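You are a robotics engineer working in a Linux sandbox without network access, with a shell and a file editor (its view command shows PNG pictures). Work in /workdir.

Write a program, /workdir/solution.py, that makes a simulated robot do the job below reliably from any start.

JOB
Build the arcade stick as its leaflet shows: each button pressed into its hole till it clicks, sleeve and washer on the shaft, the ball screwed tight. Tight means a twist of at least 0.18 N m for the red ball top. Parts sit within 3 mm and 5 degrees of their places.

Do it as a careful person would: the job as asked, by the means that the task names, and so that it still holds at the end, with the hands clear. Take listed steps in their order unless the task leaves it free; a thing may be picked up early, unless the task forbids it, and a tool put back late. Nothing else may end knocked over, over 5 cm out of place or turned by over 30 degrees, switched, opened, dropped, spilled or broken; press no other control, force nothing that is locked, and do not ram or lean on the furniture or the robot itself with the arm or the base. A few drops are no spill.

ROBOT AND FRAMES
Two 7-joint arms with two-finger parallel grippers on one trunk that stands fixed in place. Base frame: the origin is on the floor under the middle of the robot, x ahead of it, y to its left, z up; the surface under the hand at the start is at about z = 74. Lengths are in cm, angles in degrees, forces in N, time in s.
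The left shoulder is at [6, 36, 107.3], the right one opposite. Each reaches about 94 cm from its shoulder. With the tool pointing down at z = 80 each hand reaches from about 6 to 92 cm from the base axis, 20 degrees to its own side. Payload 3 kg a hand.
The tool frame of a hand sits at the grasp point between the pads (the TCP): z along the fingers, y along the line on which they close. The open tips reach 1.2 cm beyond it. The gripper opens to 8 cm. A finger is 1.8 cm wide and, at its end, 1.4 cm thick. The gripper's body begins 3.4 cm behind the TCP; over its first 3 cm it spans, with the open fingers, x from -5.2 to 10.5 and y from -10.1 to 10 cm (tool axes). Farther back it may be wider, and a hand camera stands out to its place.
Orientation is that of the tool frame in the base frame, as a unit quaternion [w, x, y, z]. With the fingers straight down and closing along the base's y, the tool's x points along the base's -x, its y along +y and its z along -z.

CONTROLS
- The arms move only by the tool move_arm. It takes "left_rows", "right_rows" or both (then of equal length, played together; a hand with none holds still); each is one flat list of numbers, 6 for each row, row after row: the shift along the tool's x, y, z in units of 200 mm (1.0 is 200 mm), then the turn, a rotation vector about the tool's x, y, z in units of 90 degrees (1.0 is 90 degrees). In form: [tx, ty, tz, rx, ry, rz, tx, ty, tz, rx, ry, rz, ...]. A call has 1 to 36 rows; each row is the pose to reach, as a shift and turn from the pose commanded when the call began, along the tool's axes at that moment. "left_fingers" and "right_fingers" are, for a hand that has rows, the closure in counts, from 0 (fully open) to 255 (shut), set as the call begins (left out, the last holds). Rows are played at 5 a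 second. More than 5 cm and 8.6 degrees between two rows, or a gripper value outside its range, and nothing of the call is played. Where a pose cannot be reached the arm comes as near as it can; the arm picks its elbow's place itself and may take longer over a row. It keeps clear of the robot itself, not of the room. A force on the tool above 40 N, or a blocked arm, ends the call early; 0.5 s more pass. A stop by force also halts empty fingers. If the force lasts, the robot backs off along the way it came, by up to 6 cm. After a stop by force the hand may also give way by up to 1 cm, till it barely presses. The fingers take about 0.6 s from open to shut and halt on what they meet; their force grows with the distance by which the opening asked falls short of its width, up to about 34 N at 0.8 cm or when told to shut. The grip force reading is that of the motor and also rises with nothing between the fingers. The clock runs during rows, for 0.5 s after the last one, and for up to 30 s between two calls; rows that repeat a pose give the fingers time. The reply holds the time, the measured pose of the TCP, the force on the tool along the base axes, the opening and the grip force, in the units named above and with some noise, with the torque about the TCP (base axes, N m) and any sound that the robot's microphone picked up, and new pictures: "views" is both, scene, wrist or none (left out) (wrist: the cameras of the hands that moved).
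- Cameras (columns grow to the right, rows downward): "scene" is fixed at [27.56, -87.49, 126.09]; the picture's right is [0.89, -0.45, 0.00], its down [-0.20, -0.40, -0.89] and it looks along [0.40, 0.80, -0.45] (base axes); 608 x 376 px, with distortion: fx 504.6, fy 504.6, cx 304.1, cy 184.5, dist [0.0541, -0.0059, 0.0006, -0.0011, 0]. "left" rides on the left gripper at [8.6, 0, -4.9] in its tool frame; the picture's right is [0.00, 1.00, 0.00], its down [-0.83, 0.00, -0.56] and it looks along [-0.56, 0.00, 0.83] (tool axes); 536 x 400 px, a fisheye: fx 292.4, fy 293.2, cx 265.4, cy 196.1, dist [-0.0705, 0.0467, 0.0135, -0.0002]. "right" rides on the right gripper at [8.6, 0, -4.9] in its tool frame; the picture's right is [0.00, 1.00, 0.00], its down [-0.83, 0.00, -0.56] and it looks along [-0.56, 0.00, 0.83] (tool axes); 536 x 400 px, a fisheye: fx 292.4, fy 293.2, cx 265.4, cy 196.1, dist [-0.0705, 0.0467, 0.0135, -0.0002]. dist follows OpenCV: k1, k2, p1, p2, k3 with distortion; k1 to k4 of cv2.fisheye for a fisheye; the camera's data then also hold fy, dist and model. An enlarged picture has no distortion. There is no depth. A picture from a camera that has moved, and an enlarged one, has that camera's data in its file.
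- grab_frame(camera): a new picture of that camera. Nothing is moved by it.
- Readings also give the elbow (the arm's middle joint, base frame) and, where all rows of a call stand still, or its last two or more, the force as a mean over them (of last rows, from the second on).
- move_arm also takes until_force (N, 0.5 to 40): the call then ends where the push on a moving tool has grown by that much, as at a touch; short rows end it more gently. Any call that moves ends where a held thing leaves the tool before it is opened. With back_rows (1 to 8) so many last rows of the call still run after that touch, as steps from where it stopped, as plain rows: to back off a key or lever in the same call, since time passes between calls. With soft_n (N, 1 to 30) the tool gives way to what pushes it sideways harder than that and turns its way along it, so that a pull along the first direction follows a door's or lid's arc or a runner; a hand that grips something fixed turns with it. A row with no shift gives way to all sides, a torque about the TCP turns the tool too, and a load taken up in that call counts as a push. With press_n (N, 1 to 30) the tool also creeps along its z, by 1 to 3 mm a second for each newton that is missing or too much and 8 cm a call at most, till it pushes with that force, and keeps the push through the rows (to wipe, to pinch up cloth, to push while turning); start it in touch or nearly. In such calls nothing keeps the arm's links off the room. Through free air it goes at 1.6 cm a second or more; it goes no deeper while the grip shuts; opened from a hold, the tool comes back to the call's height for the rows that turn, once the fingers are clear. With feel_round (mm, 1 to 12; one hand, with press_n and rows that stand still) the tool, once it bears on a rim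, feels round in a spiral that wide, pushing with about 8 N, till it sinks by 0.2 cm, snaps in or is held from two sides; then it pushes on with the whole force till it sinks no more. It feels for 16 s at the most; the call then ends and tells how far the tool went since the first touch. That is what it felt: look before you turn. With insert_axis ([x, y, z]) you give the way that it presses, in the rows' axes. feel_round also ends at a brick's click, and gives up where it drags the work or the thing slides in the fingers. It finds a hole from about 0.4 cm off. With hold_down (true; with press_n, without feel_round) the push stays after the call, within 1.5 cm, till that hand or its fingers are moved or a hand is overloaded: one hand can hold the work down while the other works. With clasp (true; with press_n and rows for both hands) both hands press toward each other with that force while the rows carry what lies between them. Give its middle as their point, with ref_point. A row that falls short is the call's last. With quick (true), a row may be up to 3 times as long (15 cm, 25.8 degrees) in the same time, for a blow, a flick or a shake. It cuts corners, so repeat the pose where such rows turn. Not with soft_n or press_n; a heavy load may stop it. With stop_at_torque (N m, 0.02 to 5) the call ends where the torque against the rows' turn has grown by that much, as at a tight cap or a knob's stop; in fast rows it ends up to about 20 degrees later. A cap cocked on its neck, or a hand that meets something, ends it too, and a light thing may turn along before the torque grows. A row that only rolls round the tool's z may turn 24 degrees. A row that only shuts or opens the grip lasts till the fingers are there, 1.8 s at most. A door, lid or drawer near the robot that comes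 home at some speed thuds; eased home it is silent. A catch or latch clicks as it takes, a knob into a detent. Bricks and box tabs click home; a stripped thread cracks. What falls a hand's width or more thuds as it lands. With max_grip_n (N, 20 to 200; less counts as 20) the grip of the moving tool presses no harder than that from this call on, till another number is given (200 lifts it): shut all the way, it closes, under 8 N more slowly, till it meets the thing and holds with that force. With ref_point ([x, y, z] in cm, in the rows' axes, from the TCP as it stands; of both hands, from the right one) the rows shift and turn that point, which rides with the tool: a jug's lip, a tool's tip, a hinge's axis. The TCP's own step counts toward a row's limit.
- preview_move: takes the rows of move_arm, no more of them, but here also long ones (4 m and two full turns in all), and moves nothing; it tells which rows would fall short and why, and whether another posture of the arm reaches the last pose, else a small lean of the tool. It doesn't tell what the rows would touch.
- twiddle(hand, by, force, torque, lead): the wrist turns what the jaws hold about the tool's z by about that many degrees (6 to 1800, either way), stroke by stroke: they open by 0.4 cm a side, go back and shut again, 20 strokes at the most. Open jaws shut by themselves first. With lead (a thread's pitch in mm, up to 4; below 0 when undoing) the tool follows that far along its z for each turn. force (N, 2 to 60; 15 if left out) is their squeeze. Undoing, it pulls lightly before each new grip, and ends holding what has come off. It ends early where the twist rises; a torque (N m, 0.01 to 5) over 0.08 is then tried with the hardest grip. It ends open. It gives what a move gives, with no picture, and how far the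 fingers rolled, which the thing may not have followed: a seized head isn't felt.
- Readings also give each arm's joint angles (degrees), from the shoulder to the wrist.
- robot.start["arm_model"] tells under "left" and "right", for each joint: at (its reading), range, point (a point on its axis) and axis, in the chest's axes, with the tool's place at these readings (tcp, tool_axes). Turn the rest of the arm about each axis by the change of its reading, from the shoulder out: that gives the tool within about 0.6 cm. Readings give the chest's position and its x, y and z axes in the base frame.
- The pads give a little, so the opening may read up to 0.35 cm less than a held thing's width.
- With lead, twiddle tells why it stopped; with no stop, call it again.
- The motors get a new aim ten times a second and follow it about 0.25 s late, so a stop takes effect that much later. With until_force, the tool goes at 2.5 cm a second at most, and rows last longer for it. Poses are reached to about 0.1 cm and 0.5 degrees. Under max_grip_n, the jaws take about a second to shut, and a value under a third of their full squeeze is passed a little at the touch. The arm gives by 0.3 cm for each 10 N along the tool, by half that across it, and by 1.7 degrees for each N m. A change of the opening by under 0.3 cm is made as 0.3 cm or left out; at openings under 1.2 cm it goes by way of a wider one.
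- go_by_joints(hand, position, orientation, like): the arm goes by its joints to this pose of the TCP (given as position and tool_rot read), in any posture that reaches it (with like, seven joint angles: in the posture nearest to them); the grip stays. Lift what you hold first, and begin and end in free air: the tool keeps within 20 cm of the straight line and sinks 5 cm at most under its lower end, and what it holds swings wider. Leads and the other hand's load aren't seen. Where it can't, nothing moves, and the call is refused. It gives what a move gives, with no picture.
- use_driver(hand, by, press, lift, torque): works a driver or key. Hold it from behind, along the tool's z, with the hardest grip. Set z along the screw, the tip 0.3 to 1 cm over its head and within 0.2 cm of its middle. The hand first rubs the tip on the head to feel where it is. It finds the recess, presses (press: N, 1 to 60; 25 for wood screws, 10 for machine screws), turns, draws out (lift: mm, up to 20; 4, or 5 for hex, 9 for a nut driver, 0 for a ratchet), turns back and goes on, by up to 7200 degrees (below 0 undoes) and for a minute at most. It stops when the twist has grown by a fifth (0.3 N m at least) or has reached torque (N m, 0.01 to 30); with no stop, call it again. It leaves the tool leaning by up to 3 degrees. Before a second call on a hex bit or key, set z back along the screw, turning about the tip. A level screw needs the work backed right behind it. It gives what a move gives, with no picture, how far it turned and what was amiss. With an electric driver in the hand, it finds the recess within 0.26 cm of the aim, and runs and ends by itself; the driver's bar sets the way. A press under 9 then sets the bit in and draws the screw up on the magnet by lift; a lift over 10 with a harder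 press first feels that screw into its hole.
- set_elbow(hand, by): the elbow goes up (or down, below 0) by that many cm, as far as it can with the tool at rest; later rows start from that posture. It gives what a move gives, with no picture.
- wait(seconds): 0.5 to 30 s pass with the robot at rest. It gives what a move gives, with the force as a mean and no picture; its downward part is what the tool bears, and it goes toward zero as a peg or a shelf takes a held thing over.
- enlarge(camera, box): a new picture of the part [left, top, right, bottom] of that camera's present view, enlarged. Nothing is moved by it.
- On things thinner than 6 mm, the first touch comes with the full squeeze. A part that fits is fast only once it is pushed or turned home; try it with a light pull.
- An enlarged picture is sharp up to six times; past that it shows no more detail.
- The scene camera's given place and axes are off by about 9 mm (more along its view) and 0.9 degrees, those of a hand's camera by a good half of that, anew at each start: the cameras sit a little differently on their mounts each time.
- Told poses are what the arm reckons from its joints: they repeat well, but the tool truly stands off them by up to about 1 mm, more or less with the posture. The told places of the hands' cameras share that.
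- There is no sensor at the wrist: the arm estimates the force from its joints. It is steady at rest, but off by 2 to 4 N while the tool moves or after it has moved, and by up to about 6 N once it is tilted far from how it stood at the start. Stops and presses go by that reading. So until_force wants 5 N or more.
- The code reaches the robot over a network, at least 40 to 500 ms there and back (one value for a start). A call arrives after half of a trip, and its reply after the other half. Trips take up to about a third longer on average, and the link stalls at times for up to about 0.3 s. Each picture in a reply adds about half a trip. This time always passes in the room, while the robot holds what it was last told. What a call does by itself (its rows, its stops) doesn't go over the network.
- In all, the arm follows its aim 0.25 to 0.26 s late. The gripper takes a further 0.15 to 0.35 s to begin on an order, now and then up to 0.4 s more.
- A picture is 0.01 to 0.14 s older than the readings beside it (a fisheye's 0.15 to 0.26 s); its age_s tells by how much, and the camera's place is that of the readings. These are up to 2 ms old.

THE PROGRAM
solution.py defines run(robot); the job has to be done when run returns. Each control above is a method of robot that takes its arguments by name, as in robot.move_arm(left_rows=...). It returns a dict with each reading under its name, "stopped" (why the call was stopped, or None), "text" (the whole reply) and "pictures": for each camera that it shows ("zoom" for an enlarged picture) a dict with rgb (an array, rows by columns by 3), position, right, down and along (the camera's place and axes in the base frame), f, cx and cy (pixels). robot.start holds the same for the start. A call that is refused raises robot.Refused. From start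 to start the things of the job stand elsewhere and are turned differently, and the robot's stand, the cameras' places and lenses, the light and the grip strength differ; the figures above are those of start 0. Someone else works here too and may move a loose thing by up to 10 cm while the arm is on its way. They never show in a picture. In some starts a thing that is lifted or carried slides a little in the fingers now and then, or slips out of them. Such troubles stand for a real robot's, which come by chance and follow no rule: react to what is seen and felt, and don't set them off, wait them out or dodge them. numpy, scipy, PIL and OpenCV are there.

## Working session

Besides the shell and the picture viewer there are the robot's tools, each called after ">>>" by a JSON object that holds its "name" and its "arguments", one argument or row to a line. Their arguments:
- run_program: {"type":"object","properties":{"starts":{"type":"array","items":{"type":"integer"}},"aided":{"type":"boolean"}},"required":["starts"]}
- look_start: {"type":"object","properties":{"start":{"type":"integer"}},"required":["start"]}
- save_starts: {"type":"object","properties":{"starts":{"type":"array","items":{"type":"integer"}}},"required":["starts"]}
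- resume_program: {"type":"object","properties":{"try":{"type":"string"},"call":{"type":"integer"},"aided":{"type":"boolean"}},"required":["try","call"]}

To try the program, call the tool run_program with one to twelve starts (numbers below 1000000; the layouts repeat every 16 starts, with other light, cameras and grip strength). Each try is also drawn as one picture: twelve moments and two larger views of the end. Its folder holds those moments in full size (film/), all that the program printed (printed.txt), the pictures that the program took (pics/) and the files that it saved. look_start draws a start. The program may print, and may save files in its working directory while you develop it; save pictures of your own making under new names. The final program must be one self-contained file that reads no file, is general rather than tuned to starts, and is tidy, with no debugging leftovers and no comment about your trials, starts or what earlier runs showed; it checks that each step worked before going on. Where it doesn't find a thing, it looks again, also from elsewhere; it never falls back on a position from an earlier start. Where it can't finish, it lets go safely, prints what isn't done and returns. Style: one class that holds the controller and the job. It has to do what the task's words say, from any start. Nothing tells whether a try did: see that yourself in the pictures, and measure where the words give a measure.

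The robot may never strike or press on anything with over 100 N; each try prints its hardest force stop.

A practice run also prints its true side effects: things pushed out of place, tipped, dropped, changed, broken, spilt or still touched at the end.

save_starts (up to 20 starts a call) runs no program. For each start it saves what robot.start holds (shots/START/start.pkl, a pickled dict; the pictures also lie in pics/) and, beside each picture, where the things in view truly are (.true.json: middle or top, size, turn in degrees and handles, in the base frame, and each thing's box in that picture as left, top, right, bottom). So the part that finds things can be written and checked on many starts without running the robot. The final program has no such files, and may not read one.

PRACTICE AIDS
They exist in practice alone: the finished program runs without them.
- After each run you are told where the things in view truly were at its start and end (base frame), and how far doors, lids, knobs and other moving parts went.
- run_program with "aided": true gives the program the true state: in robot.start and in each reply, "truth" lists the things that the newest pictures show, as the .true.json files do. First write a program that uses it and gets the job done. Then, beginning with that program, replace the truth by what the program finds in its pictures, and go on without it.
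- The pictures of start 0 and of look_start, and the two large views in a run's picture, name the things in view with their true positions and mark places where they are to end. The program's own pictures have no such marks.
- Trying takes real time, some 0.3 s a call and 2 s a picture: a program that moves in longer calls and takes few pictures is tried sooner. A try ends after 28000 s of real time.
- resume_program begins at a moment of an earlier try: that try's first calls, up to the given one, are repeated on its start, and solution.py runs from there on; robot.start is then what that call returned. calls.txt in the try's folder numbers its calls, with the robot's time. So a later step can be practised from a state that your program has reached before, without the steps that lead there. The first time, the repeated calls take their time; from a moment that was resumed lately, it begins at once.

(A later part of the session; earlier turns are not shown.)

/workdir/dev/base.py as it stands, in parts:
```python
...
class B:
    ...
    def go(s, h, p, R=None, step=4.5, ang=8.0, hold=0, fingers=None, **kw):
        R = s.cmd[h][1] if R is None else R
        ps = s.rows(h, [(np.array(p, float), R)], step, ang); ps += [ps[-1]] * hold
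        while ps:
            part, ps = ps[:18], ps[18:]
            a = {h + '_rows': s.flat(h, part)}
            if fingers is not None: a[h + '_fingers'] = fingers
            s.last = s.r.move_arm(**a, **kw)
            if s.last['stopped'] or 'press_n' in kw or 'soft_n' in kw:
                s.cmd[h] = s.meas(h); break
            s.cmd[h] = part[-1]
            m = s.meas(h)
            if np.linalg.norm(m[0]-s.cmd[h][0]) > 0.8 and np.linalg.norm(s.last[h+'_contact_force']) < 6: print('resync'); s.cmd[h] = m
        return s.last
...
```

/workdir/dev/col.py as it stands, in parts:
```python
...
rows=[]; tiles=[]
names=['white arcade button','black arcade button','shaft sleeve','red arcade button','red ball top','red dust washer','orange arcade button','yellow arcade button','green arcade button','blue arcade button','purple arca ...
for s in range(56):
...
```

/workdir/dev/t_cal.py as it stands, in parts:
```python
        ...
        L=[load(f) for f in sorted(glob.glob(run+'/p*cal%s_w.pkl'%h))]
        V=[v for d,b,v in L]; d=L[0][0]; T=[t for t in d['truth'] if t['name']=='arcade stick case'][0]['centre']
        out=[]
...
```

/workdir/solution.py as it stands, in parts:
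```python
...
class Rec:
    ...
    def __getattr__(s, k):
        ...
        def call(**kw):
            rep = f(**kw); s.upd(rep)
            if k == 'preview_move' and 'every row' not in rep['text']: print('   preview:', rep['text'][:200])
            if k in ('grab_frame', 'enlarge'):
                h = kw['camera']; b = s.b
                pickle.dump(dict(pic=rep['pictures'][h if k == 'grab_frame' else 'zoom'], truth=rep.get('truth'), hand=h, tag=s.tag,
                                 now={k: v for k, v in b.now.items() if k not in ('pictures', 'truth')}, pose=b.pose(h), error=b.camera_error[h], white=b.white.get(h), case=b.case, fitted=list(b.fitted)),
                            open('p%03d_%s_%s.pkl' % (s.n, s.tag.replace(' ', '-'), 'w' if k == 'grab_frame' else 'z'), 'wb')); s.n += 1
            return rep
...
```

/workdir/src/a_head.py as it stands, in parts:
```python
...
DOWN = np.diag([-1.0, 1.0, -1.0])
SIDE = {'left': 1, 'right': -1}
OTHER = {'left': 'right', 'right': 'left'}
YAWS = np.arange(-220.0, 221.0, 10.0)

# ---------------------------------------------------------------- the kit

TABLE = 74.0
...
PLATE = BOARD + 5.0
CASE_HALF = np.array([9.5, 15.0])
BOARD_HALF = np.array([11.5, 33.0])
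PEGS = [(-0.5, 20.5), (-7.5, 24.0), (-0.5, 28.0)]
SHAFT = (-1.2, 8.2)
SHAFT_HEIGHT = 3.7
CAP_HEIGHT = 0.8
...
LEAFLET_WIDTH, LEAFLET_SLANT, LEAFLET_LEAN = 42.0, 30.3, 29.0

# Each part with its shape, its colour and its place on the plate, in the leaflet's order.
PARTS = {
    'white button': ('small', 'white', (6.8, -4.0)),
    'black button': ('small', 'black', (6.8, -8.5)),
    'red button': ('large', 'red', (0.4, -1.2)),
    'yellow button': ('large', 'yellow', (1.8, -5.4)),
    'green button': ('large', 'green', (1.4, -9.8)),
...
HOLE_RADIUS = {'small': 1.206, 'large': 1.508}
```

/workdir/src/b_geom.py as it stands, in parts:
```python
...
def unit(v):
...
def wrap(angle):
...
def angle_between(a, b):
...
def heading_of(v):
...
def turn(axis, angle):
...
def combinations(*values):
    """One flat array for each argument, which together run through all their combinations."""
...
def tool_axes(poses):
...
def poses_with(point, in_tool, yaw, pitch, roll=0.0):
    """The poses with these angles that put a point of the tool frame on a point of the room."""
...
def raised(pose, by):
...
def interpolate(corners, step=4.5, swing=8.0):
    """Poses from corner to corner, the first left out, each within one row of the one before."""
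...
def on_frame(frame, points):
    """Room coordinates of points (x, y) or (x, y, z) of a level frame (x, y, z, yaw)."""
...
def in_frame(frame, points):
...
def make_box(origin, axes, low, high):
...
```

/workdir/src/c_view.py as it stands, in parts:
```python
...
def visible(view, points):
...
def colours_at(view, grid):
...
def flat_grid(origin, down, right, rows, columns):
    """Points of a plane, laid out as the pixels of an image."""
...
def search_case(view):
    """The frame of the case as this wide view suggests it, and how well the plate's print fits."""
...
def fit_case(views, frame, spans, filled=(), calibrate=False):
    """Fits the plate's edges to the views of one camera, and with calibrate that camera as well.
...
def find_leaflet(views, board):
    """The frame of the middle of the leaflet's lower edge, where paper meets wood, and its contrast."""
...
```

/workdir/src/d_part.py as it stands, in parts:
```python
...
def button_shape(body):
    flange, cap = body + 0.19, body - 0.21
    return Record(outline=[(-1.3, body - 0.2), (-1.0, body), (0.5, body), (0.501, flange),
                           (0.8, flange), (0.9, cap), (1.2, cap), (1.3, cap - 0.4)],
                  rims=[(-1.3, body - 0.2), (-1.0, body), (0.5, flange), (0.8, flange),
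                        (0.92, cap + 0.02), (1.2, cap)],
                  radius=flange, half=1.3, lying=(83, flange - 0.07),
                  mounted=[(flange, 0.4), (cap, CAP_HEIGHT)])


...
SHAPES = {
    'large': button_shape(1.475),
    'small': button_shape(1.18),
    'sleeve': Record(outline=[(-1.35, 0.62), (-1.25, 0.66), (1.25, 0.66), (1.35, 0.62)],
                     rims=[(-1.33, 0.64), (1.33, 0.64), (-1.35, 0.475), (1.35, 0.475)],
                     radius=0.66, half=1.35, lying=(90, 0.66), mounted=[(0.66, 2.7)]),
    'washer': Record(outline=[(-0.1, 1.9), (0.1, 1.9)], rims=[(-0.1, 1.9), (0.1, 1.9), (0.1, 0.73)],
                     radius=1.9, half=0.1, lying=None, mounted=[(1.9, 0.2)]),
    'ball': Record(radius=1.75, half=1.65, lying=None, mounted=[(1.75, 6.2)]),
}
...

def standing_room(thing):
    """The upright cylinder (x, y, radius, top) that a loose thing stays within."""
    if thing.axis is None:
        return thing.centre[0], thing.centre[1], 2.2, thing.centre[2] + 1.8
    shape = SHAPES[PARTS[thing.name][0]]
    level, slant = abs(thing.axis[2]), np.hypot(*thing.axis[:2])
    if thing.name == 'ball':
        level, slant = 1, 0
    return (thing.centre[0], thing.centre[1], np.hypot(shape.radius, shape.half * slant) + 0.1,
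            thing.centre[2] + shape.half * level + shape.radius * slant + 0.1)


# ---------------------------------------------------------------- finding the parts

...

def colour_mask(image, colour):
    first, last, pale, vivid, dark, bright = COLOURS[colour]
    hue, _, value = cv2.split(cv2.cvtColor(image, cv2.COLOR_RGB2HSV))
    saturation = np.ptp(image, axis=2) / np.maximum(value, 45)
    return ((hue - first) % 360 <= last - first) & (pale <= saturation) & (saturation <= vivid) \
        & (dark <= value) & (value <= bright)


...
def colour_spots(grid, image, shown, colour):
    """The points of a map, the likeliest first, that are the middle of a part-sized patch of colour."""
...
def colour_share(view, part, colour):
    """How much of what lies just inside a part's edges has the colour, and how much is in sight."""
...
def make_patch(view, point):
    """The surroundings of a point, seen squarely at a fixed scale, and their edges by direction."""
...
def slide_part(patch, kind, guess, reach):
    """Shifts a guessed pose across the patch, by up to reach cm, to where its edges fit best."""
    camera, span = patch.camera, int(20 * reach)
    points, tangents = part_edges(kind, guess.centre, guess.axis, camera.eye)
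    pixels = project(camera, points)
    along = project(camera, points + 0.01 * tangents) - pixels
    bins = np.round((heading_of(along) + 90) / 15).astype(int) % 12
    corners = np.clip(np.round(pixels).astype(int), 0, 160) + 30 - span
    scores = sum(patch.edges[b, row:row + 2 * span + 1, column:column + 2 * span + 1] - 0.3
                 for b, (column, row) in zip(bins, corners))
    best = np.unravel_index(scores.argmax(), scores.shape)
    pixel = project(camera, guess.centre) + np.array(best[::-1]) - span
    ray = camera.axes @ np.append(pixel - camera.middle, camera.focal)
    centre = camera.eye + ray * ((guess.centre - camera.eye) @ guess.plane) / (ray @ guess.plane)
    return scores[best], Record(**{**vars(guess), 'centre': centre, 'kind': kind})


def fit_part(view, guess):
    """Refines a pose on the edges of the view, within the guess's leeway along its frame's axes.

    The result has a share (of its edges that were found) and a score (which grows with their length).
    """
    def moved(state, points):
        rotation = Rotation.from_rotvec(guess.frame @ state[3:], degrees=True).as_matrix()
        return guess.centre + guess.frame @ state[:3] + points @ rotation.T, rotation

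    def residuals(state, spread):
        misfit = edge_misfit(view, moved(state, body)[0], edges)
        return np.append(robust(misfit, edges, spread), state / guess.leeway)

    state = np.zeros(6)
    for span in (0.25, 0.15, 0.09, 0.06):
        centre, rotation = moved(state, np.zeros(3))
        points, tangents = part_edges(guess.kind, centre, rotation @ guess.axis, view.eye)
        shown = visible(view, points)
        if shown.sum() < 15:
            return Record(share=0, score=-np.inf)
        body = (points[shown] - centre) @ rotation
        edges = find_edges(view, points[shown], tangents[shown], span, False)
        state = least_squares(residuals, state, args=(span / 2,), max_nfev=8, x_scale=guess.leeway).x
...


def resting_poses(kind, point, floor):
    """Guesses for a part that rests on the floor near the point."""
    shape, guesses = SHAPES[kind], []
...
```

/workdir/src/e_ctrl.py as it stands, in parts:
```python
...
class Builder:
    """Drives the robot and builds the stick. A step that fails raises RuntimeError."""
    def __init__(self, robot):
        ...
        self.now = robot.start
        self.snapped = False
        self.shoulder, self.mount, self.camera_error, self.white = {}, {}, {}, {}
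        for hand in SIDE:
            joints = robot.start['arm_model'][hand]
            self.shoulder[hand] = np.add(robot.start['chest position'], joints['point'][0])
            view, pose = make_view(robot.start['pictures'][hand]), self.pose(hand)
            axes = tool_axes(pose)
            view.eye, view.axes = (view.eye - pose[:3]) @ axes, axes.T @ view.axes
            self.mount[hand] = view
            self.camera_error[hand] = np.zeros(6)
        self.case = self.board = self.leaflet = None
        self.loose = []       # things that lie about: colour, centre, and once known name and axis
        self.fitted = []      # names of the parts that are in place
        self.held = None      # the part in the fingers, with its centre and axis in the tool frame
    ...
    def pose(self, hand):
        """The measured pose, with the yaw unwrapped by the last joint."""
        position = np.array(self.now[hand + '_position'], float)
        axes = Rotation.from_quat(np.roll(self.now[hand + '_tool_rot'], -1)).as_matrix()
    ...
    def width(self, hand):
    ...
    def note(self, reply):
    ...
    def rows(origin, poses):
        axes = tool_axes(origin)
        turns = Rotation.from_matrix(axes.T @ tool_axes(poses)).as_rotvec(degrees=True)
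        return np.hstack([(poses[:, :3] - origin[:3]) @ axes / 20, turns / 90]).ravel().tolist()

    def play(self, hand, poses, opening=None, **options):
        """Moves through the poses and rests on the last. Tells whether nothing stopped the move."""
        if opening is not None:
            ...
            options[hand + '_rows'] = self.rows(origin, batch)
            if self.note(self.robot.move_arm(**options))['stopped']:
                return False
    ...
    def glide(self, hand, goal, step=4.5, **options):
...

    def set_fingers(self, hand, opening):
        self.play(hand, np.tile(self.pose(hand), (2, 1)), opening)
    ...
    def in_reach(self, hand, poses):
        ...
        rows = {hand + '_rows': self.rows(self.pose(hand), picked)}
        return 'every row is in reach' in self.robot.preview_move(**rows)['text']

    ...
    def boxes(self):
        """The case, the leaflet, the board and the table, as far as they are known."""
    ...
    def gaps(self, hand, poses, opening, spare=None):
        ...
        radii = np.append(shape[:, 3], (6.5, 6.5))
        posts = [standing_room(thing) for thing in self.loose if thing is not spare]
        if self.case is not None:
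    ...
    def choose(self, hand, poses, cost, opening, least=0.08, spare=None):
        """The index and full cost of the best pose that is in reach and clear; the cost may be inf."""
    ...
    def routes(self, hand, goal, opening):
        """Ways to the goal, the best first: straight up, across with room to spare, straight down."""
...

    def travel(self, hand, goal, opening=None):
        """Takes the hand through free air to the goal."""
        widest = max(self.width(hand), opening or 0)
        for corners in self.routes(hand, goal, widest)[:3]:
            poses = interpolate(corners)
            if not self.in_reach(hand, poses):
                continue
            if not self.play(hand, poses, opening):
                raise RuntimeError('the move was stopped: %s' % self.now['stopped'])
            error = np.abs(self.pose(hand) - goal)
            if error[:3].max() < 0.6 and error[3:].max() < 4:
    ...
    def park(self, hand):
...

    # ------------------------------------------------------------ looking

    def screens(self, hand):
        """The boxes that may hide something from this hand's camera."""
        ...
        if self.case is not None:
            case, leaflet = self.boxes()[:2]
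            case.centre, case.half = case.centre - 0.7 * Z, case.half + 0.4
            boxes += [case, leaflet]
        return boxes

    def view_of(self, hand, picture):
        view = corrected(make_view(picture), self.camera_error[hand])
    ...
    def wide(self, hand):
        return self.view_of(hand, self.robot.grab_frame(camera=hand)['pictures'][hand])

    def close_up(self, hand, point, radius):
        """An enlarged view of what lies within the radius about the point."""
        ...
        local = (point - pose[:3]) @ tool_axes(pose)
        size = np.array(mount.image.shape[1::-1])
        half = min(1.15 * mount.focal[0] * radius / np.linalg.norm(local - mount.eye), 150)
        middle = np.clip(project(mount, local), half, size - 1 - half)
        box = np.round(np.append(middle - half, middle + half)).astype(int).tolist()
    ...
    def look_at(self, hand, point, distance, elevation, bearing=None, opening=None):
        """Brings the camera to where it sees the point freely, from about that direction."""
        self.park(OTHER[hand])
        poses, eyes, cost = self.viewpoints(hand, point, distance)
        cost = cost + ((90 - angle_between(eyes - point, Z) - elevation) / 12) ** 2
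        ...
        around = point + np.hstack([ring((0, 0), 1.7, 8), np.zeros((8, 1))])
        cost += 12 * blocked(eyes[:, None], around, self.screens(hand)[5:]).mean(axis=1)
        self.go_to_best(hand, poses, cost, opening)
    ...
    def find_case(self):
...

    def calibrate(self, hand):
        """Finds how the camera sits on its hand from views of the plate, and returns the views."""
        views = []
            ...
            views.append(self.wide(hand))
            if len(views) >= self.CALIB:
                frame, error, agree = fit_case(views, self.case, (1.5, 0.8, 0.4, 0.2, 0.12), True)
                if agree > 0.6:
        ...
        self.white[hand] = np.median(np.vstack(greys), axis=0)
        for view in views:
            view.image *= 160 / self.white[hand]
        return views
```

```bash
cd /workdir && python3 - <<'E'
p='src/e_ctrl.py'; s=open(p).read()
s=s.replace("""        self.loose = []       # things that lie about: colour, centre, and once known name and axis
""","""        self.loose = {}       # by name, the parts that were seen: kind, centre and axis
        self.last_seen = {}   # by name, where to look first for a part that is missing
""")
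s=s.replace("""        turns = Rotation.from_matrix(axes.T @ tool_axes(poses)).as_rotvec(degrees=True)
""","""        turns = Rotation.from_matrix(axes.T @ tool_axes(poses)).as_rotvec(degrees=True)
        for before, after in zip(turns, turns[1:]):
            if np.linalg.norm(after - before) > 180:
                after -= 360 * unit(after)
""")
s=s.replace("posts = [standing_room(thing) for thing in self.loose if thing is not spare]","posts = [standing_room(thing) for thing in self.loose.values() if thing is not spare]")
s=s.replace('''    def travel(self, hand, goal, opening=None):
        """Takes the hand through free air to the goal."""
''','''    def travel(self, hand, goal, opening=None, above=0):
        """Takes the hand through free air to so far above the goal. Tells whether it is in reach."""
''').replace("""        for corners in self.routes(hand, goal, widest)[:3]:
            poses = interpolate(corners)
            if not self.in_reach(hand, poses):
""","""        for corners in self.routes(hand, raised(goal, above), widest)[:3]:
            poses = interpolate(corners)
            if not self.in_reach(hand, np.vstack([poses, goal])):
""").replace("error = np.abs(self.pose(hand) - goal)","error = np.abs(self.pose(hand) - poses[-1])")
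s=s.replace('''    def set_fingers(''','''    def lower(self, hand, goal, force):
        """Goes gently to a pose below, and tells by how much a touch kept the hand above it."""
        self.glide(hand, goal, 0.4, until_force=force)
        return self.pose(hand)[2] - goal[2]

    def rise(self, hand, by):
        self.glide(hand, raised(self.pose(hand), by), 1.5)

    def set_fingers(''')
s=s.replace("if len(views) >= self.CALIB:","if len(views) >= 4:").replace("(1.5, 0.8, 0.4, 0.2, 0.12), True)","(1.5, 0.8, 0.4, 0.2, 0.12), (), True)")
s=s.replace('''        for view in views:
            view.image *= 160 / self.white[hand]
        return views
''','').replace('''from views of the plate, and returns the views."""''','''and how it shows grey, from views of the plate."""''')
s=s.replace("""            boxes += [case, leaflet]
        return boxes""","""            boxes += [case, leaflet]
        if self.held and self.held.hand == hand and held:
            boxes.append(make_box(pose[:3], tool_axes(pose), self.held.centre - 1.7, self.held.centre + 1.7))
        return boxes""").replace("def screens(self, hand):","def screens(self, hand, held=False):")
s=s.replace("self.screens(hand)[5:]","self.boxes()[:2]")
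open(p,'w').write(s)

p='src/d_part.py'; s=open(p).read()
a=s.index('def standing_room'); b=s.index('# ---------------------------------------------------------------- finding the parts')
s=s[:a]+'''def height_over_floor(kind, level):
    """How high a part's middle is when it touches a floor; level is the z of its axis."""
    if kind == 'ball':
        return np.where(level > 0.97, SHAPES[kind].half, SHAPES[kind].radius)
    heights, radii = np.transpose(SHAPES[kind].outline)
    level = np.clip(level, -1, 1)[..., None]
    return np.max(radii * np.sqrt(1 - level ** 2) - heights * level, axis=-1)


def standing_room(thing):
    """The upright cylinder (x, y, radius, top) that a loose thing stays within."""
    shape = SHAPES[thing.kind]
    reach = 0 if thing.kind == 'ball' else shape.half * np.hypot(*thing.axis[:2])
    return (thing.centre[0], thing.centre[1], np.hypot(shape.radius, 0.8 * reach) + 0.1,
            thing.centre[2] + height_over_floor(thing.kind, -thing.axis[2]) + 0.1)


'''+s[b:]
a=s.index('def resting_poses')
s=s[:a]+'''def make_guess(centre, tilt, heading, leeway, plane=Z, doubt=0):
    """A pose to try. It may slide within the plane of that normal; doubt is taken off its score."""
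    frame = turn(Z, heading)
    return Record(centre=centre, axis=frame @ turn(Y, tilt) @ Z, frame=frame, plane=plane,
                  leeway=np.array(leeway), doubt=doubt)


def resting_poses(kind, point, floor):
    """Guesses for a part that rests on the floor near the point."""
    shape = SHAPES[kind]
    guesses = [make_guess(np.append(point[:2], floor + shape.half), tilt, 0, (1, 1, 0.05, 0.3, 0.3, 1))
               for tilt in ((0, 180) if kind in HOLE_RADIUS else (0,))]
    if shape.lying:
        tilt, height = shape.lying
        guesses += [make_guess(np.append(point[:2], floor + height), tilt, heading, (1, 1, 0.05, 1, 1, 15))
                    for heading in range(0, 180 if kind == 'sleeve' else 360, 15)]
    return guesses


def leaning_poses(kind, point, floor):
    """Guesses for a part that leans on something near the point, or is stuck in a hole."""
    tilts = {'ball': (), 'washer': (15, 35), 'sleeve': (20, 45, 70)}.get(kind, (20, 42, 64, 105, 130, 158))
    return [make_guess(np.append(point[:2], floor + height_over_floor(kind, np.cos(np.radians(tilt)))),
                       tilt, heading, (1, 1, 0.6, 15, 15, 15), doubt=8)
            for tilt in tilts for heading in range(0, 360, 30)]


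def best_fit(view, patch, kind, guesses, reach=1.4):
    """The best pose that the most promising of the guesses lead to."""
    slid = sorted((slide_part(patch, kind, guess, reach) for guess in guesses), key=lambda s: -s[0])
    fits = [fit_part(view, guess) for _, guess in slid[:4]]
    return max(fits, key=lambda fit: fit.score, default=NOT_SEEN)


'''
s=s.replace("            return Record(share=0, score=-np.inf)","            return NOT_SEEN")
s=s.replace("def colour_mask(","NOT_SEEN = Record(share=0, score=-np.inf)\n\n\ndef colour_mask(").replace("}\n\n\nNOT_SEEN","}\nNOT_SEEN")
s=s.replace("    return scores[best], Record(","    return scores[best] - guess.doubt, Record(")
s=s.replace("for span in (0.25, 0.15, 0.09, 0.06):","for span in (0.3, 0.2, 0.13, 0.09, 0.06):")
open(p,'w').write(s)
E
cat > src/f_find.py <<'E'
    def track_case(self, hand):
        """Measures anew where the case stands, from where the camera is."""
        view = self.wide(hand)
        view.screens = self.screens(hand, held=True)
        frame, _, agree = fit_case([view], self.case, (0.6, 0.3, 0.15, 0.1), self.fitted)
        if agree < 0.6:
            frame, _, agree = fit_case([view], search_case(view)[1], (1, 0.5, 0.25, 0.12), self.fitted)
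        if agree < 0.6:
            raise RuntimeError('the plate is not where it was')
        self.case = frame

    def measure_leaflet(self, views):
        for view in views:
            view.screens.pop()
        contrast, frame = find_leaflet(views, self.board)
        if contrast > 0.05:
            self.leaflet = Record(frame=frame - (0.3, 0, 0, 0), width=LEAFLET_WIDTH + 2)

    # ------------------------------------------------------------ finding the parts

    def seat(self, name):
        """Where the middle of a part is once it is in place."""
        kind, _, place = PARTS[name]
        return on_frame(self.case, (*place, SHAPES[kind].seat))

    def in_place(self, thing):
        """Whether a part sits in its hole or on the shaft, be it not yet pressed or screwed home."""
        offset = thing.centre - self.seat(thing.name)
        highest = {'sleeve': 0.25, 'washer': 0.25}.get(thing.kind, 0.9)
        return np.hypot(*offset[:2]) < 0.35 and -0.4 < offset[2] < highest and thing.axis[2] > 0.975

    def floors(self, point):
        """The heights that a part near this point may rest on."""
        floors = []
        for frame, half in [(self.case, CASE_HALF), (self.board, BOARD_HALF)]:
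            inside = np.min(half - np.abs(in_frame(frame, point)[:2]))
            if inside > -1.2:
                floors.append(frame[2])
            if inside > 1.2:
                return floors
        return floors + [TABLE]

    def guesses(self, kind, eye, point, poses_on):
        """The poses that a part may have that is seen in the direction of the point."""
        def at_height(z):
            return eye + (point - eye) * (z - eye[2]) / (point[2] - eye[2])

        guesses = []
        for floor in (self.case[2], self.board[2], TABLE):
            spot = at_height(floor + SHAPES[kind].half)
            if floor in self.floors(spot):
                guesses += poses_on(kind, spot, floor)
        if kind in HOLE_RADIUS:
            holes = [name for name in PARTS if PARTS[name][0] in HOLE_RADIUS and name not in self.fitted]
            hooks = [self.seat(name) + 0.1 * Z for name in holes]
        else:
            hooks = [self.seat(kind)]
        if kind == 'washer':
            hooks += [on_frame(self.board, (*peg, PEG_SHOULDER)) for peg in PEGS]
        for hook in hooks:
            if np.linalg.norm(np.cross(hook + Z / 2 - eye, unit(point - eye))) < 2.5:
                guesses += [make_guess(hook + lift * Z, 0, 0, (0.3, 0.3, 0.5, 5, 5, 1), (eye - hook) * (1, 1, 0))
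                            for lift in (0, 1.5)]
        return guesses

    def identify(self, hand, point, colour):
        """Finds in an enlarged picture which part of this colour is at the point, and how it lies."""
        view = self.close_up(hand, point, 4)
        patch, best = make_patch(view, point), NOT_SEEN
        for poses_on in (resting_poses, leaning_poses):
            for name, (kind, its_colour, _) in PARTS.items():
                if its_colour == colour and name not in self.fitted:
                    fit = best_fit(view, patch, kind, self.guesses(kind, view.eye, point, poses_on))
                    if fit.score > best.score and colour_share(view, fit, colour)[0] > 0.4:
                        best = Record(name=name, **vars(fit))
            if best.share > 0.55:
                break
        if best.share < 0.42:
            return None
        if best.kind in ('sleeve', 'washer') and best.axis[2] < 0:
            best.axis = -best.axis
        self.loose[best.name], self.last_seen[best.name] = best, best.centre
        return best

    def scan(self, hand):
        """Brings the list of loose parts up to date with what the camera sees from where it is."""
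        view = self.wide(hand)
        for name, thing in list(self.loose.items()):
            coloured, shown = colour_share(view, thing, PARTS[name][1])
            if shown > 0.8 and coloured < 0.15 and np.linalg.norm(thing.centre - view.eye) < 35:
                del self.loose[name]
        table = flat_grid(self.board[:3] - 0.7 * Z, X, Y, np.arange(-36, 36, 0.25), np.arange(-62, 62, 0.25))
        plate = flat_grid(self.case[:3] + 0.5 * Z, X, Y, np.arange(-18, 18, 0.25), np.arange(-19, 19, 0.25))
        for grid in (table, plate):
            missing = [name for name in PARTS if name not in self.fitted and name not in self.loose]
            if not missing:
                return
            shown = visible(view, grid) & (np.linalg.norm(grid - view.eye, axis=2) < 46)
            if grid is plate:
                shown &= np.all(np.abs(in_frame(self.case, grid)[..., :2]) < CASE_HALF + 1, axis=2)
            image = colours_at(view, grid)
            for colour in sorted({PARTS[name][1] for name in missing}):
                for spot in colour_spots(grid, image, shown, colour):
                    names = [name for name in PARTS if PARTS[name][1] == colour]
                    known = [self.seat(name) if name in self.fitted else self.loose[name].centre
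                             for name in names if name in self.fitted or name in self.loose]
                    sight = unit(spot - view.eye)
                    if len(known) < len(names) and self.worth_a_look(view, spot, grid is plate, colour) \
                            and all(np.linalg.norm(np.cross(c - view.eye, sight)) > 2 for c in known):
                        self.identify(hand, spot - (grid is table) * 1.4 * sight / -sight[2], colour)

    def worth_a_look(self, view, spot, on_plate, colour):
        """On the plate, holes and print look like parts: they count only in a search for a lost one."""
        return not on_plate or self.dropped_on_plate

    def search(self, names):
        """Looks over the table, from one place after another, till these parts are found."""
        stops = [on_frame(self.board, point) for point in SEARCH_POINTS]
        lead = self.last_seen.get(names[0])
        if lead is not None:
            stops = [lead] + sorted(stops, key=lambda stop: np.linalg.norm(stop - lead))
        for stop in stops:
            if all(name in self.loose for name in names):
                break
            hand = 'left' if stop[1] > 0 else 'right'
            self.dropped_on_plate = lead is not None and self.case[2] in self.floors(stop)
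            self.look_at(hand, stop, 27, 75, opening=8)
            self.scan(hand)
        self.dropped_on_plate = False

    def inspect(self, name):
        """Looks at a part from close by, from where it is best taken. Gives the hand and the part."""
        for _ in range(4):
            self.search([name])
            if name not in self.loose:
                break
            thing = self.loose[name]
            if self.in_place(thing):
                hand, bearing = self.hand_for_seat(thing), None
            else:
                grasp = self.plan_grasp(thing, SIDE)
                hand, bearing = grasp.hand, grasp.pose[3] + 180
            self.look_at(hand, thing.centre, 15, 58, bearing, 5)
            self.scan(hand)
            if self.loose.get(name) is thing:
                del self.loose[name]
                seen = self.identify(hand, thing.centre, PARTS[name][1])
                if seen and seen.name == name:
                    return hand, seen
        raise RuntimeError('it is not to be found')

E
cat > src/g_hand.py <<'E'
    # ------------------------------------------------------------ planning

    def mount_poses(self, name, centre, pitch, roll=0.0):
        """Poses that set a part in its place, given its middle in the tool frame, and their costs."""
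        heights = np.array(SHAPES[PARTS[name][0]].let_go)
        yaw, height = combinations(YAWS, heights)
        points = on_frame(self.case, PARTS[name][2]) + height[:, None] * Z
        cost = 4 * (height - heights[0]) / (np.ptp(heights) + 0.2) + (pitch / 22) ** 2
        return poses_with(points, centre, yaw, pitch, roll), cost

    def cost_of_mounting(self, hand, thing):
        """For each of PITCHES, the cost of setting the part in its place with a usual grip."""
        shape, costs = SHAPES[thing.kind], []
        for pitch in PITCHES:
            axis = tool_axes(np.array([0, 0, 0, 0, pitch, 0])).T @ Z
            poses, cost = self.mount_poses(thing.name, 0.5 * Z - shape.grip * axis, pitch)
            fits = abs(pitch) <= shape.lean
            costs.append(self.choose(hand, poses, cost, 2 * shape.radius + 0.6, spare=thing)[1] if fits else np.inf)
        return np.minimum(costs, 99)

    def grasps(self, thing):
        """The ways to take a part: pose, opening, cost, and the pitch at which it would be upright."""
        shape, axis = SHAPES[thing.kind], thing.axis
        slant = np.hypot(*axis[:2])
        yaws = YAWS if slant < 0.12 else heading_of(axis) + np.arange(-360, 361, 90)
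        yaw, pitch, across, depth, room, end = combinations(
            yaws[np.abs(yaws) < 225], PITCHES, shape.across, shape.depths, (0.7, 1.3),
            (1, -1) if thing.kind == 'sleeve' and slant > 0.7 else (1,))
        ahead = np.stack([np.cos(np.radians(yaw)), np.sin(np.radians(yaw))], axis=1) @ axis[:2]
        upright = wrap(pitch - np.degrees(np.arctan2(end * ahead, end * axis[2])))
        by_ends = (slant >= 0.12) & (np.abs(ahead) < 0.5 * slant)
        station = np.where(by_ends, 0, end * (-0.6 if axis[2] < -0.5 else shape.grip))
        in_tool = np.stack([across, 0 * across, depth], axis=1)
        poses = poses_with(thing.centre + station[:, None] * axis, in_tool, yaw, pitch)
        cost = 1.5 * np.abs(across) + 5 * (depth - shape.depths[0]) ** 2 + 1.2 * (1.3 - room) + (pitch / 40) ** 2
        if thing.kind in HOLE_RADIUS and axis[2] < -0.5:
            flange = in_tool + (shape.grip + 0.6) * axis @ tool_axes(poses)
            cost[(np.abs(flange[:, 0]) < 1.2) & (flange[:, 2] < 1.5)] = np.inf
        if slant < 0.95 or thing.kind == 'ball':
            cost[by_ends] = np.inf
        size = 2 * np.where(by_ends, height_over_floor(thing.kind, slant) + 0.1, shape.radius)
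        return Record(poses=poses, opening=size + room, cost=cost, upright=np.where(by_ends, 999, upright),
                      size=size)

    def plan_grasp(self, thing, hands):
        """The best grasp, with what has to follow it: setting the part in place, or down for a new grip."""
        ways, best = self.grasps(thing), Record(cost=np.inf)
        left_over = np.abs(ways.upright - np.clip(ways.upright, -28, 48))
        set_down = np.interp(left_over, (0, 15, 30, 95, 115, 180, 181), (14, 16, 30, 33, 45, 50, 40))
        for hand in hands:
            mount = np.interp(ways.upright, PITCHES, self.cost_of_mounting(hand, thing), 99, 99)
            cost = ways.cost + np.minimum(mount, set_down) + (hand != self.active)
            index, lowest = self.choose(hand, ways.poses, cost, ways.opening, spare=thing)
            if lowest < best.cost:
                best = Record(hand=hand, cost=lowest, pose=ways.poses[index], opening=ways.opening[index],
                              size=ways.size[index])
        if best.cost == np.inf:
            raise RuntimeError('there is no room to take it')
        return best

    def plan_mount(self):
        """The best pose that sets the held part in its place, or None."""
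        held = self.held
        x, y, z = DOWN @ held.axis
        pitch, roll = np.degrees(np.arctan2(-x, np.hypot(y, z))), np.degrees(np.arctan2(y, z))
        if abs(pitch) > SHAPES[held.kind].lean + 4 or abs(roll) > 20 or not held.sure:
            return None
        poses, cost = self.mount_poses(held.name, held.centre, pitch, roll)
        cost += 0.5 * (np.abs(poses[:, 3] - self.pose(held.hand)[3]) > 5)
        index, lowest = self.choose(held.hand, poses, cost, self.width(held.hand) + 0.8, spare=held)
        return poses[index] if lowest < np.inf else None

    def plan_set_down(self):
        """The best pose that sets the held part on the free table, as nearly upright as can be."""
        held = self.held
        y, yaw, pitch = combinations(np.arange(-24, 25, 4), YAWS[::2] + 10, PITCHES)
        spots = on_frame(self.board, np.stack([0 * y + FREE_STRIP, y], axis=1))
        poses = poses_with(spots, held.centre, yaw, pitch)
        axes = tool_axes(poses) @ held.axis
        poses[:, 2] += TABLE - self.board[2] + height_over_floor(held.kind, axes[:, 2])
        cost = angle_between(axes, Z) / 4 + ((pitch - 10) / 30) ** 2 + 3 * np.abs(axes[:, 0]) + np.abs(spots[:, 1]) / 12
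        for thing in self.loose.values():
            cost += 20 * np.exp(-(np.linalg.norm(spots - thing.centre, axis=1) / 6) ** 2)
        index, lowest = self.choose(held.hand, poses, cost, self.width(held.hand) + 1.2, spare=held)
        if lowest == np.inf:
            raise RuntimeError('there is no room to set it down')
        return poses[index]

    def plan_press(self, hand, thing):
        """The best pose with the shut fingers on the cap of a seated button, and its cost."""
        yaw, pitch = combinations(YAWS, np.arange(-25, 31, 5))
        edge = -0.9 * np.clip(pitch / 15, -1, 1)
        poses = poses_with(on_frame(self.case, (*PARTS[thing.name][2], CAP_HEIGHT)),
                           np.stack([edge, 0 * edge, 1.2 + 0 * edge], axis=1), yaw, pitch)
        index, lowest = self.choose(hand, raised(poses, -0.4), (pitch / 12) ** 2, 0, spare=thing)
        return poses[index], lowest

    def hand_for_seat(self, thing):
        return min(SIDE, key=lambda hand: self.plan_press(hand, thing)[1] + 3 * (hand != self.active))

    # ------------------------------------------------------------ handling

    def approach(self, hand, plan, above, opening=None):
        """Travels to above the pose that plan() gives, and plans anew where the arm can't get there."""
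        self.use(hand)
        for _ in range(5):
            pose = plan()
            if pose is None or self.travel(hand, pose, opening, above):
                return pose
        raise RuntimeError('the %s hand finds no way there' % hand)

    def pick(self, hand, thing):
        for _ in range(5):
            grasp = self.plan_grasp(thing, [hand])
            if self.travel(hand, grasp.pose, grasp.opening, 3.2):
                break
        else:
            raise RuntimeError('the %s hand finds no way to it' % hand)
        if self.lower(hand, grasp.pose, 8) > 0.3:
            raise RuntimeError('the fingers met something on their way down')
        self.set_fingers(hand, 0)
        if not 0.6 * grasp.size < self.width(hand) < grasp.size + 0.3:
            self.set_fingers(hand, grasp.opening)
            raise RuntimeError('the fingers missed it')
        pose = self.pose(hand)
        axes = tool_axes(pose)
        axis = thing.axis @ axes
        if thing.kind == 'sleeve' and grasp.flipped:
            axis = -axis
        self.held = Record(name=thing.name, kind=thing.kind, hand=hand, sure=True, width=self.width(hand),
                           centre=(thing.centre - pose[:3]) @ axes * (1, 0, 1), axis=axis)
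        del self.loose[thing.name]
        self.rise(hand, 3)
        self.check_grip()

    def check_grip(self):
        """Notices when the part has left the fingers."""
        if self.held and self.width(self.held.hand) < 0.5 * self.held.width:
            self.last_seen[self.held.name] = self.below(self.pose(self.held.hand)[:3])
            self.held = None
            raise RuntimeError('it slipped out of the fingers')

    def below(self, point):
        return np.append(point[:2], self.floors(point)[0] + 1.3)

    def look_at_held(self):
        """Measures how the part sits in the fingers."""
        self.check_grip()
        held = self.held
        pose = self.pose(held.hand)
        axes = tool_axes(pose)
        centre = pose[:3] + axes @ held.centre
        view = self.close_up(held.hand, centre, 3.2)
        view.screens = self.finger_screens(held.hand)
        guesses = [Record(centre=centre, axis=axes @ turn(Y, angle) @ held.axis, frame=axes, plane=axes[:, 0],
                          leeway=np.array([0.5, 0.15, 0.5, 3, 15, 3]), doubt=abs(angle) / 8)
                   for angle in ((0,) if held.kind == 'ball' else (0, -15, 15, -30, 30, -50, 50))]
        fit = best_fit(view, make_patch(view, centre), held.kind, guesses, 1.2)
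        held.sure = fit.share > 0.4
        if held.sure:
            held.centre, held.axis = (fit.centre - pose[:3]) @ axes, fit.axis @ axes

    def let_go(self, room):
        """Opens the fingers by so much and draws them up."""
        held, self.held = self.held, None
        pose = self.pose(held.hand)
        axes = tool_axes(pose)
        self.loose[held.name] = Record(name=held.name, kind=held.kind, centre=pose[:3] + axes @ held.centre,
                                       axis=axes @ held.axis)
        self.last_seen[held.name] = self.loose[held.name].centre
        self.set_fingers(held.hand, self.width(held.hand) + room)
        self.rise(held.hand, 3.5)
        return self.loose[held.name]

    def set_down(self):
        hand = self.held.hand
        self.approach(hand, self.plan_set_down, 2)
        self.look_at_held()
        pose = self.approach(hand, self.plan_set_down, 1)
        self.lower(hand, raised(pose, -0.05 if self.held.sure else -0.6), 6)
        self.check_grip()
        thing = self.let_go(1.2)
        if thing.kind != 'ball':
            tilt = angle_between(thing.axis, Z)
            tilt = 0 if tilt < 30 or not SHAPES[thing.kind].lying else SHAPES[thing.kind].lying[0]
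            thing.axis = turn(Z, heading_of(thing.axis)) @ turn(Y, tilt) @ Z

    def mount(self):
        """Sets the held part into its hole or on the shaft. Tells whether the grip allows that."""
        held, hand = self.held, self.held.hand
        shape = SHAPES[held.kind]
        entry = (0 if held.kind in HOLE_RADIUS else SHAFT_HEIGHT) + shape.half

        def hovering(pose, by):
            centre = pose[:3] + tool_axes(pose) @ held.centre
            return raised(pose, self.case[2] + entry + by - centre[2])

        if self.approach(hand, self.plan_mount, 9) is None:
            return False
        self.check_grip()
        self.track_case(hand)
        for look in (True, False):
            pose = self.plan_mount()
            if pose is None:
                return False
            if not self.travel(hand, pose, None, hovering(pose, 1.0 if look else 0.5)[2] - pose[2]):
                raise RuntimeError('the arm does not reach its place')
            if look:
                self.look_at_held()
        short = self.lower(hand, pose, 7 if held.kind == 'ball' else 15)
        self.check_grip()
        if held.kind == 'ball':
            return True
        if short > 0.3:
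            raise RuntimeError('it does not go in')
        thing = self.let_go(0.8)
        thing.centre, thing.axis = self.seat(thing.name), Z
        return True

    def press(self, hand, thing):
        """Presses a button that sits in its hole till it clicks."""
        pose = self.approach(hand, lambda: self.plan_press(hand, thing)[0], 1.6, 0)
        for depth in (0.85, 1.25):
            if not self.snapped:
                self.lower(hand, raised(pose, -depth), 30)
        self.rise(hand, 4)
        if not self.snapped:
            raise RuntimeError('it does not click')

    def screw(self, hand):
        """Turns the ball, which the fingers hold on the shaft, till it is tight."""
        for _ in range(5):
            reply = self.note(self.robot.twiddle(hand=hand, by=1080, force=20, torque=0.25, lead=1.0))
            print(reply['text'][:200], self.pose(hand))
            if 'rose to the torque' in reply['text']:
                break
        self.held = None
        self.set_fingers(hand, 5)
        self.rise(hand, 4)

    # ------------------------------------------------------------ the job

    def advance(self, name):
        """Takes the next step with this part. Tells whether the part is then in place for good."""
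        if not self.held:
            hand, thing = self.inspect(name)
            if self.in_place(thing):
                if thing.kind in HOLE_RADIUS:
                    self.press(hand, thing)
                return True
            self.pick(hand, thing)
        self.snapped = False
        if not self.mount():
            self.set_down()
        elif name == 'ball':
            self.screw(self.held.hand)
            return True
        return False

    def fit(self, name):
        for _ in range(12):
            try:
                if self.advance(name):
                    self.loose.pop(name, None)
                    return self.fitted.append(name)
            except (RuntimeError, self.robot.Refused) as trouble:
                print('%s: %s' % (name, trouble))
                self.back_off()
        raise RuntimeError('the %s could not be fitted' % name)

    def back_off(self):
        if self.pose(self.active)[2] < PLATE + 10:
            self.rise(self.active, 4)
        try:
            self.check_grip()
        except RuntimeError as trouble:
            print(trouble)

    def prepare(self):
        """Finds the case, sets up both cameras, and finds the leaflet and the parts."""
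        self.find_case()
        views = []
        for hand in ('right', 'left'):
            self.calibrate(hand)
            self.look_at(hand, on_frame(self.board, (13, 8 * SIDE[hand])), 27, 78)
            views.append(self.wide(hand))
        self.measure_leaflet(views)
        self.search(list(PARTS))

    def build(self):
        try:
            self.prepare()
            for name in PARTS:
                self.fit(name)
        except (RuntimeError, self.robot.Refused) as trouble:
            print('Stopped: %s.' % trouble)
        if self.held:
            self.set_down()
        self.park(self.active)
        missing = [name for name in PARTS if name not in self.fitted]
        print('Not done: %s.' % ', '.join(missing) if missing else 'The arcade stick is built.')


E
cat > src/z_run.py <<'E'
def run(robot):
    Builder(robot).build()
E
python3 - <<'E'
p='/workdir/src/e_ctrl.py'; s=open(p).read()
s=s.replace("        self.park(OTHER[hand])\n","        self.use(hand)\n")
s=s.replace('''    # ------------------------------------------------------------ looking
''','''    def use(self, hand):
        """Makes room for this hand by sending the other one aside."""
        self.park(OTHER[hand])
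        self.active = hand

    # ------------------------------------------------------------ looking
''')
s=s.replace("        self.snapped = False\n","        self.snapped = False\n        self.active = 'right'\n        self.dropped_on_plate = False\n",1)
s=s.replace('''    def screens(self, hand, held=False):''','''    def finger_screens(self, hand):
        """The fingers as boxes, closely fitted, for looking at what they hold."""
        pose, jaw = self.pose(hand), self.width(hand) / 2
        return [make_box(pose[:3], tool_axes(pose), (-1, side * (jaw + 0.02), -4), (1, side * (jaw + 3), 1.3))
                for side in (-1, 1)]

    def screens(self, hand, held=False):''')
open(p,'w').write(s)
p='/workdir/src/g_hand.py'; s=open(p).read()
s=s.replace("                      size=size)","                      size=size, axes=end[:, None] * axis)")
s=s.replace("                              size=ways.size[index])","                              size=ways.size[index], axis=ways.axes[index])")
s=s.replace("""        axis = thing.axis @ axes
        if thing.kind == 'sleeve' and grasp.flipped:
            axis = -axis
""","").replace("@ axes * (1, 0, 1), axis=axis)","@ axes * (1, 0, 1), axis=grasp.axis @ axes)")
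open(p,'w').write(s)
p='/workdir/src/a_head.py'; s=open(p).read()
s=s.replace("YAWS = np.arange(-220.0, 221.0, 10.0)\n","YAWS = np.arange(-220.0, 221.0, 10.0)\nPITCHES = np.arange(-45.0, 56.0, 5.0)\n")
s=s.replace("SHAFT = (","PEG_SHOULDER = 1.3\nSHAFT = (")
s=s.replace("# Each part with its shape","""# In the board's frame: where to look for parts, and the x of the strip where they are set down.
SEARCH_POINTS = [(13, 8), (6, 32), (-13, 20), (-13, -18), (4, -33), (13, -12), (-16, 0), (0, 0),
                 (-14, 38), (-14, -38), (14, 42), (14, -42), (0, 52), (0, -52)]
FREE_STRIP = -21.0

# Each part with its shape""")
open(p,'w').write(s)
p='/workdir/src/d_part.py'; s=open(p).read()
s=s.replace("""                  mounted=[(flange, 0.4), (cap, CAP_HEIGHT)])""","""                  mounted=[(flange, 0.4), (cap, CAP_HEIGHT)], seat=CAP_HEIGHT - 1.3,
                  let_go=(0.4, 0.6, 0.8), lean=35,
                  grip=0.65, across=(0, -0.45, 0.45), depths=(0.4, 0.65, 0.9, 1.1, 1.35))""")
s=s.replace("lying=(90, 0.66), mounted=[(0.66, 2.7)]),","""lying=(90, 0.66), mounted=[(0.66, 2.7)], seat=1.35,
                     let_go=(2.4, 3.0, 3.6), lean=45,
                     grip=0.6, across=(0, -0.3, 0.3, -0.55, 0.55), depths=(0.3, 0.55, 0.8)),""")
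s=s.replace("lying=None, mounted=[(1.9, 0.2)]),","""lying=None, mounted=[(1.9, 0.2)], seat=0.1,
                     let_go=(1.0, 1.4), lean=10,
                     grip=0.0, across=(0,), depths=(0.3, 0.6, 0.9, 1.2)),""")
s=s.replace("lying=None, mounted=[(1.75, 6.2)]),","""lying=None, mounted=[(1.75, 6.2)], seat=4.4,
                   let_go=(4.6,), lean=0, grip=0.0, across=(0,), depths=(0.2, 0.5, 0.8)),""")
open(p,'w').write(s)
E
cat > dev/log.py <<'E'
import pickle, time, traceback
np.set_printoptions(precision=2, suppress=True, linewidth=220)
LOG = open('log.txt', 'w')
def log(*a): print(*a, file=LOG, flush=True)
TN = {'sleeve': 'shaft sleeve', 'washer': 'red dust washer', 'ball': 'red ball top'}
def tname(n): return TN.get(n, n.replace(' button', ' arcade button'))
class Rec:
    def __init__(s, robot):
        s.r = robot; s.start = robot.start; s.Refused = robot.Refused; s.tag = ''; s.n = 0; s.b = None; s.truth = {}; s.calls = 0
        s.upd(robot.start)
    def upd(s, rep):
        for t in rep.get('truth') or []: s.truth[t['name']] = t
    def __getattr__(s, k):
        f = getattr(s.r, k)
        def call(**kw):
            rep = f(**kw); s.upd(rep); s.calls += 1
            if k == 'preview_move' and 'every row' not in rep['text']: log('   preview:', rep['text'][:160])
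            if k == 'move_arm' and (rep['stopped'] or 'heard' in rep['text']):
                h = 'left' if 'left_rows' in kw else 'right'
                log('   #%d' % s.calls, 'stopped:', rep['stopped'], [l for l in rep['text'].split('\n') if 'heard' in l], np.array(rep[h + '_position']), np.array(rep[h + '_contact_force']), rep[h + '_width'])
            if k == 'twiddle': log('   #%d twiddle' % s.calls, rep['text'][:250].replace('\n', ' | '), np.array(rep[kw['hand'] + '_position']), rep['stopped'])
            if k in ('grab_frame', 'enlarge'):
                h = kw['camera']; b = s.b
                state = {k: v for k, v in vars(b).items() if k not in ('robot', 'now', 'mount', 'cameras')}
                pickle.dump(dict(pic=rep['pictures'][h if k == 'grab_frame' else 'zoom'], truth=rep.get('truth'), hand=h, tag=s.tag, args=getattr(s, 'args', None),
                                 now={k: v for k, v in b.now.items() if k not in ('pictures', 'truth')}, state=state),
                            open('p%03d_%s_%s.pkl' % (s.n, s.tag, 'w' if k == 'grab_frame' else 'z'), 'wb')); s.n += 1
            return rep
        return call
def terr(r, name, c, axis):
    t = r.truth.get(tname(name))
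    return '' if not t else 'ERR %s tilt %.0f/%.0f' % (c - t['centre'], angle_between(axis, Z), t['tilt'])
def wrapm(name, after=None):
    f = getattr(Builder, name)
    def g(self, *a, **k):
        r = self.robot; old = r.tag; r.tag = name; r.args = [x for x in a if isinstance(x, (str, np.ndarray))]
        try: out = f(self, *a, **k)
        except Exception as e:
            log('%.0f #%d %s raised %r' % (self.now['t'], r.calls, name, e)); raise
        finally: r.tag = old
        log('%.0f #%d p%d %s' % (self.now['t'], r.calls, r.n - 1, name), after(self, out, *a) if after else '')
        return out
    setattr(Builder, name, g)
def a_id(b, o, hand, point, colour):
    return '%s none at %s' % (colour, point) if o is None else '%s %s share %.2f score %.0f tilt %.0f hd %.0f %s' % (o.name, o.centre, o.share, o.score, angle_between(o.axis, Z), heading_of(o.axis), terr(b.robot, o.name, o.centre, o.axis))
def a_held(b, o):
    h = b.held; p = b.pose(h.hand); A = tool_axes(p); t = b.robot.truth.get(tname(h.name))
    return '%s sure %s c %s a %s w %.2f %s' % (h.name, h.sure, h.centre, h.axis, b.width(h.hand), terr(b.robot, h.name, p[:3] + A @ h.centre, A @ h.axis))
def a_case(b, o, *a):
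    t = b.robot.truth.get('arcade stick case'); return '%s %s' % (b.case, '' if not t else 'ERR %s' % (b.case[:2] - t['centre'][:2]))
for n, a in [('identify', a_id), ('look_at_held', a_held), ('track_case', a_case), ('calibrate', a_case), ('scan', lambda b, o, h: '%s %d' % (h, len(b.loose))),
             ('measure_leaflet', lambda b, o, v: b.leaflet), ('pick', lambda b, o, h, t: '%s %s %s' % (h, b.pose(h), a_held(b, o))),
             ('lower', lambda b, o, h, g, f: '%s goal %s short %.2f F %s' % (h, g, o, np.array(b.now[h + '_contact_force']))),
             ('mount', lambda b, o: o), ('set_down', None), ('press', None), ('fit', lambda b, o, n: '======= %s cpu %.0f' % (n, time.process_time()))]:
    if hasattr(Builder, n): wrapm(n, a)
def run(robot):
    r = Rec(robot); b = r.b = Builder(r)
    try: b.build()
    except Exception: print(traceback.format_exc()[-900:])
    print('t %.0f cpu %.0f' % (b.now['t'], time.process_time()))
E
cat > mk.sh <<'E'
#!/bin/bash
cd /workdir
cat src/a_head.py src/b_geom.py src/c_view.py src/d_part.py src/e_ctrl.py src/f_find.py src/g_hand.py > dev/core.py
if [ "$1" = final ]; then cat dev/core.py src/z_run.py > solution.py; else cat dev/core.py dev/log.py $@ > solution.py; fi
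python3 -c "import ast;ast.parse(open('solution.py').read())"; python3 -m pyflakes solution.py 2>/dev/null; wc -l solution.py
E
chmod +x mk.sh; sed -i 's/self\.mount\[hand\]/self.cameras[hand]/g; s/self\.shoulder, self\.mount,/self.shoulder, self.cameras,/; s/mount, pose = self.cameras\[hand\]/camera, pose = self.cameras[hand]/; s/mount\.image/camera.image/; s/mount\.focal/camera.focal/; s/mount\.eye/camera.eye/; s/project(mount,/project(camera,/' src/e_ctrl.py; tail -c 300 src/e_ctrl.py; ./mk.sh
```

```text
        views = [corrected(view, error) for view in views]
        spots = on_frame(self.case, [list(product((-6, -1.5, 4.5), (-13, -7.3, -2.8, 2.8)))])
        greys = [colours_at(view, spots)[visible(view, spots)] for view in views]
        self.white[hand] = np.median(np.vstack(greys), axis=0)

1486 solution.py
```

>>> {"name": "run_program", "arguments": {
  "starts": [6],
  "aided": true
}}

```text
start 6: the program ran to its end; ended at 585 s after 431 calls; force stops 0; side effects: none; picture: runs/013_start6/film.png
truly, at the start (base frame, cm): shaft sleeve middle [77.7, 31.9, 76.6], turned -123.0 degrees; red dust washer middle [66.5, 34.0, 76.5], turned -90.0 degrees; red arcade button middle [69.0, -28.7, 75.3], turned -76.0 degrees; yellow arcade button middle [59.2, -31.5, 75.3], turned 58.0 degrees; green arcade button middle [56.8, -21.3, 76.5], turned -173.0 degrees; blue arcade button middle [80.1, -15.4, 75.3], turned -30.0 degrees; orange arcade button middle [51.5, -24.6, 75.3], turned -70.0 degrees; purple arcade button middle [59.3, -12.6, 76.5], turned 83.0 degrees; white arcade button middle [51.0, 29.6, 75.3], turned 103.0 degrees; black arcade button middle [81.0, 37.9, 75.3], turned 149.0 degrees; red ball top middle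 [59.0, 34.0, 76.9], turned -170.0 degrees; arcade stick case middle [67.0, 6.0, 79.5], turned -90.0 degrees; arcade stick board middle [67.0, 6.0, 75.4], turned -90.0 degrees; arcade stick leaflet middle [94.2, 8.9, 87.3], turned -88.0 degrees
truly, at the end (base frame, cm): shaft sleeve middle [46.0, 1.8, 75.4], turned -117.0 degrees; red dust washer middle [66.5, 34.0, 76.5], turned -90.0 degrees; red arcade button middle [66.9, 5.0, 79.7], turned -75.0 degrees; yellow arcade button middle [68.5, 0.9, 79.7], turned 102.0 degrees; green arcade button middle [68.3, -3.5, 79.7], turned 90.0 degrees; blue arcade button middle [62.1, 5.4, 79.7], turned -29.0 degrees; orange arcade button middle [63.7, 1.3, 79.7], turned -100.0 degrees; purple arcade button middle [63.5, -3.1, 79.7], turned 136.0 degrees; white arcade button middle [73.4, 2.5, 79.7], turned 105.0 degrees; black arcade button middle [73.6, -2.0, 79.7], turned 91.0 degrees; red ball top middle [59.0, 34.0, 76.9], turned -170.0 degrees
sleeve: it does not go in
sleeve: it does not go in
sleeve: it does not go in
sleeve: it does not go in
sleeve: it does not go in
sleeve: it does not go in
sleeve: it does not go in
sleeve: it does not go in
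sleeve: it does not go in
sleeve: it does not go in
sleeve: it does not go in
sleeve: it does not go in
Stopped: the sleeve could not be fitted.
Not done: sleeve, washer, ball.
t 585 cpu 51
```

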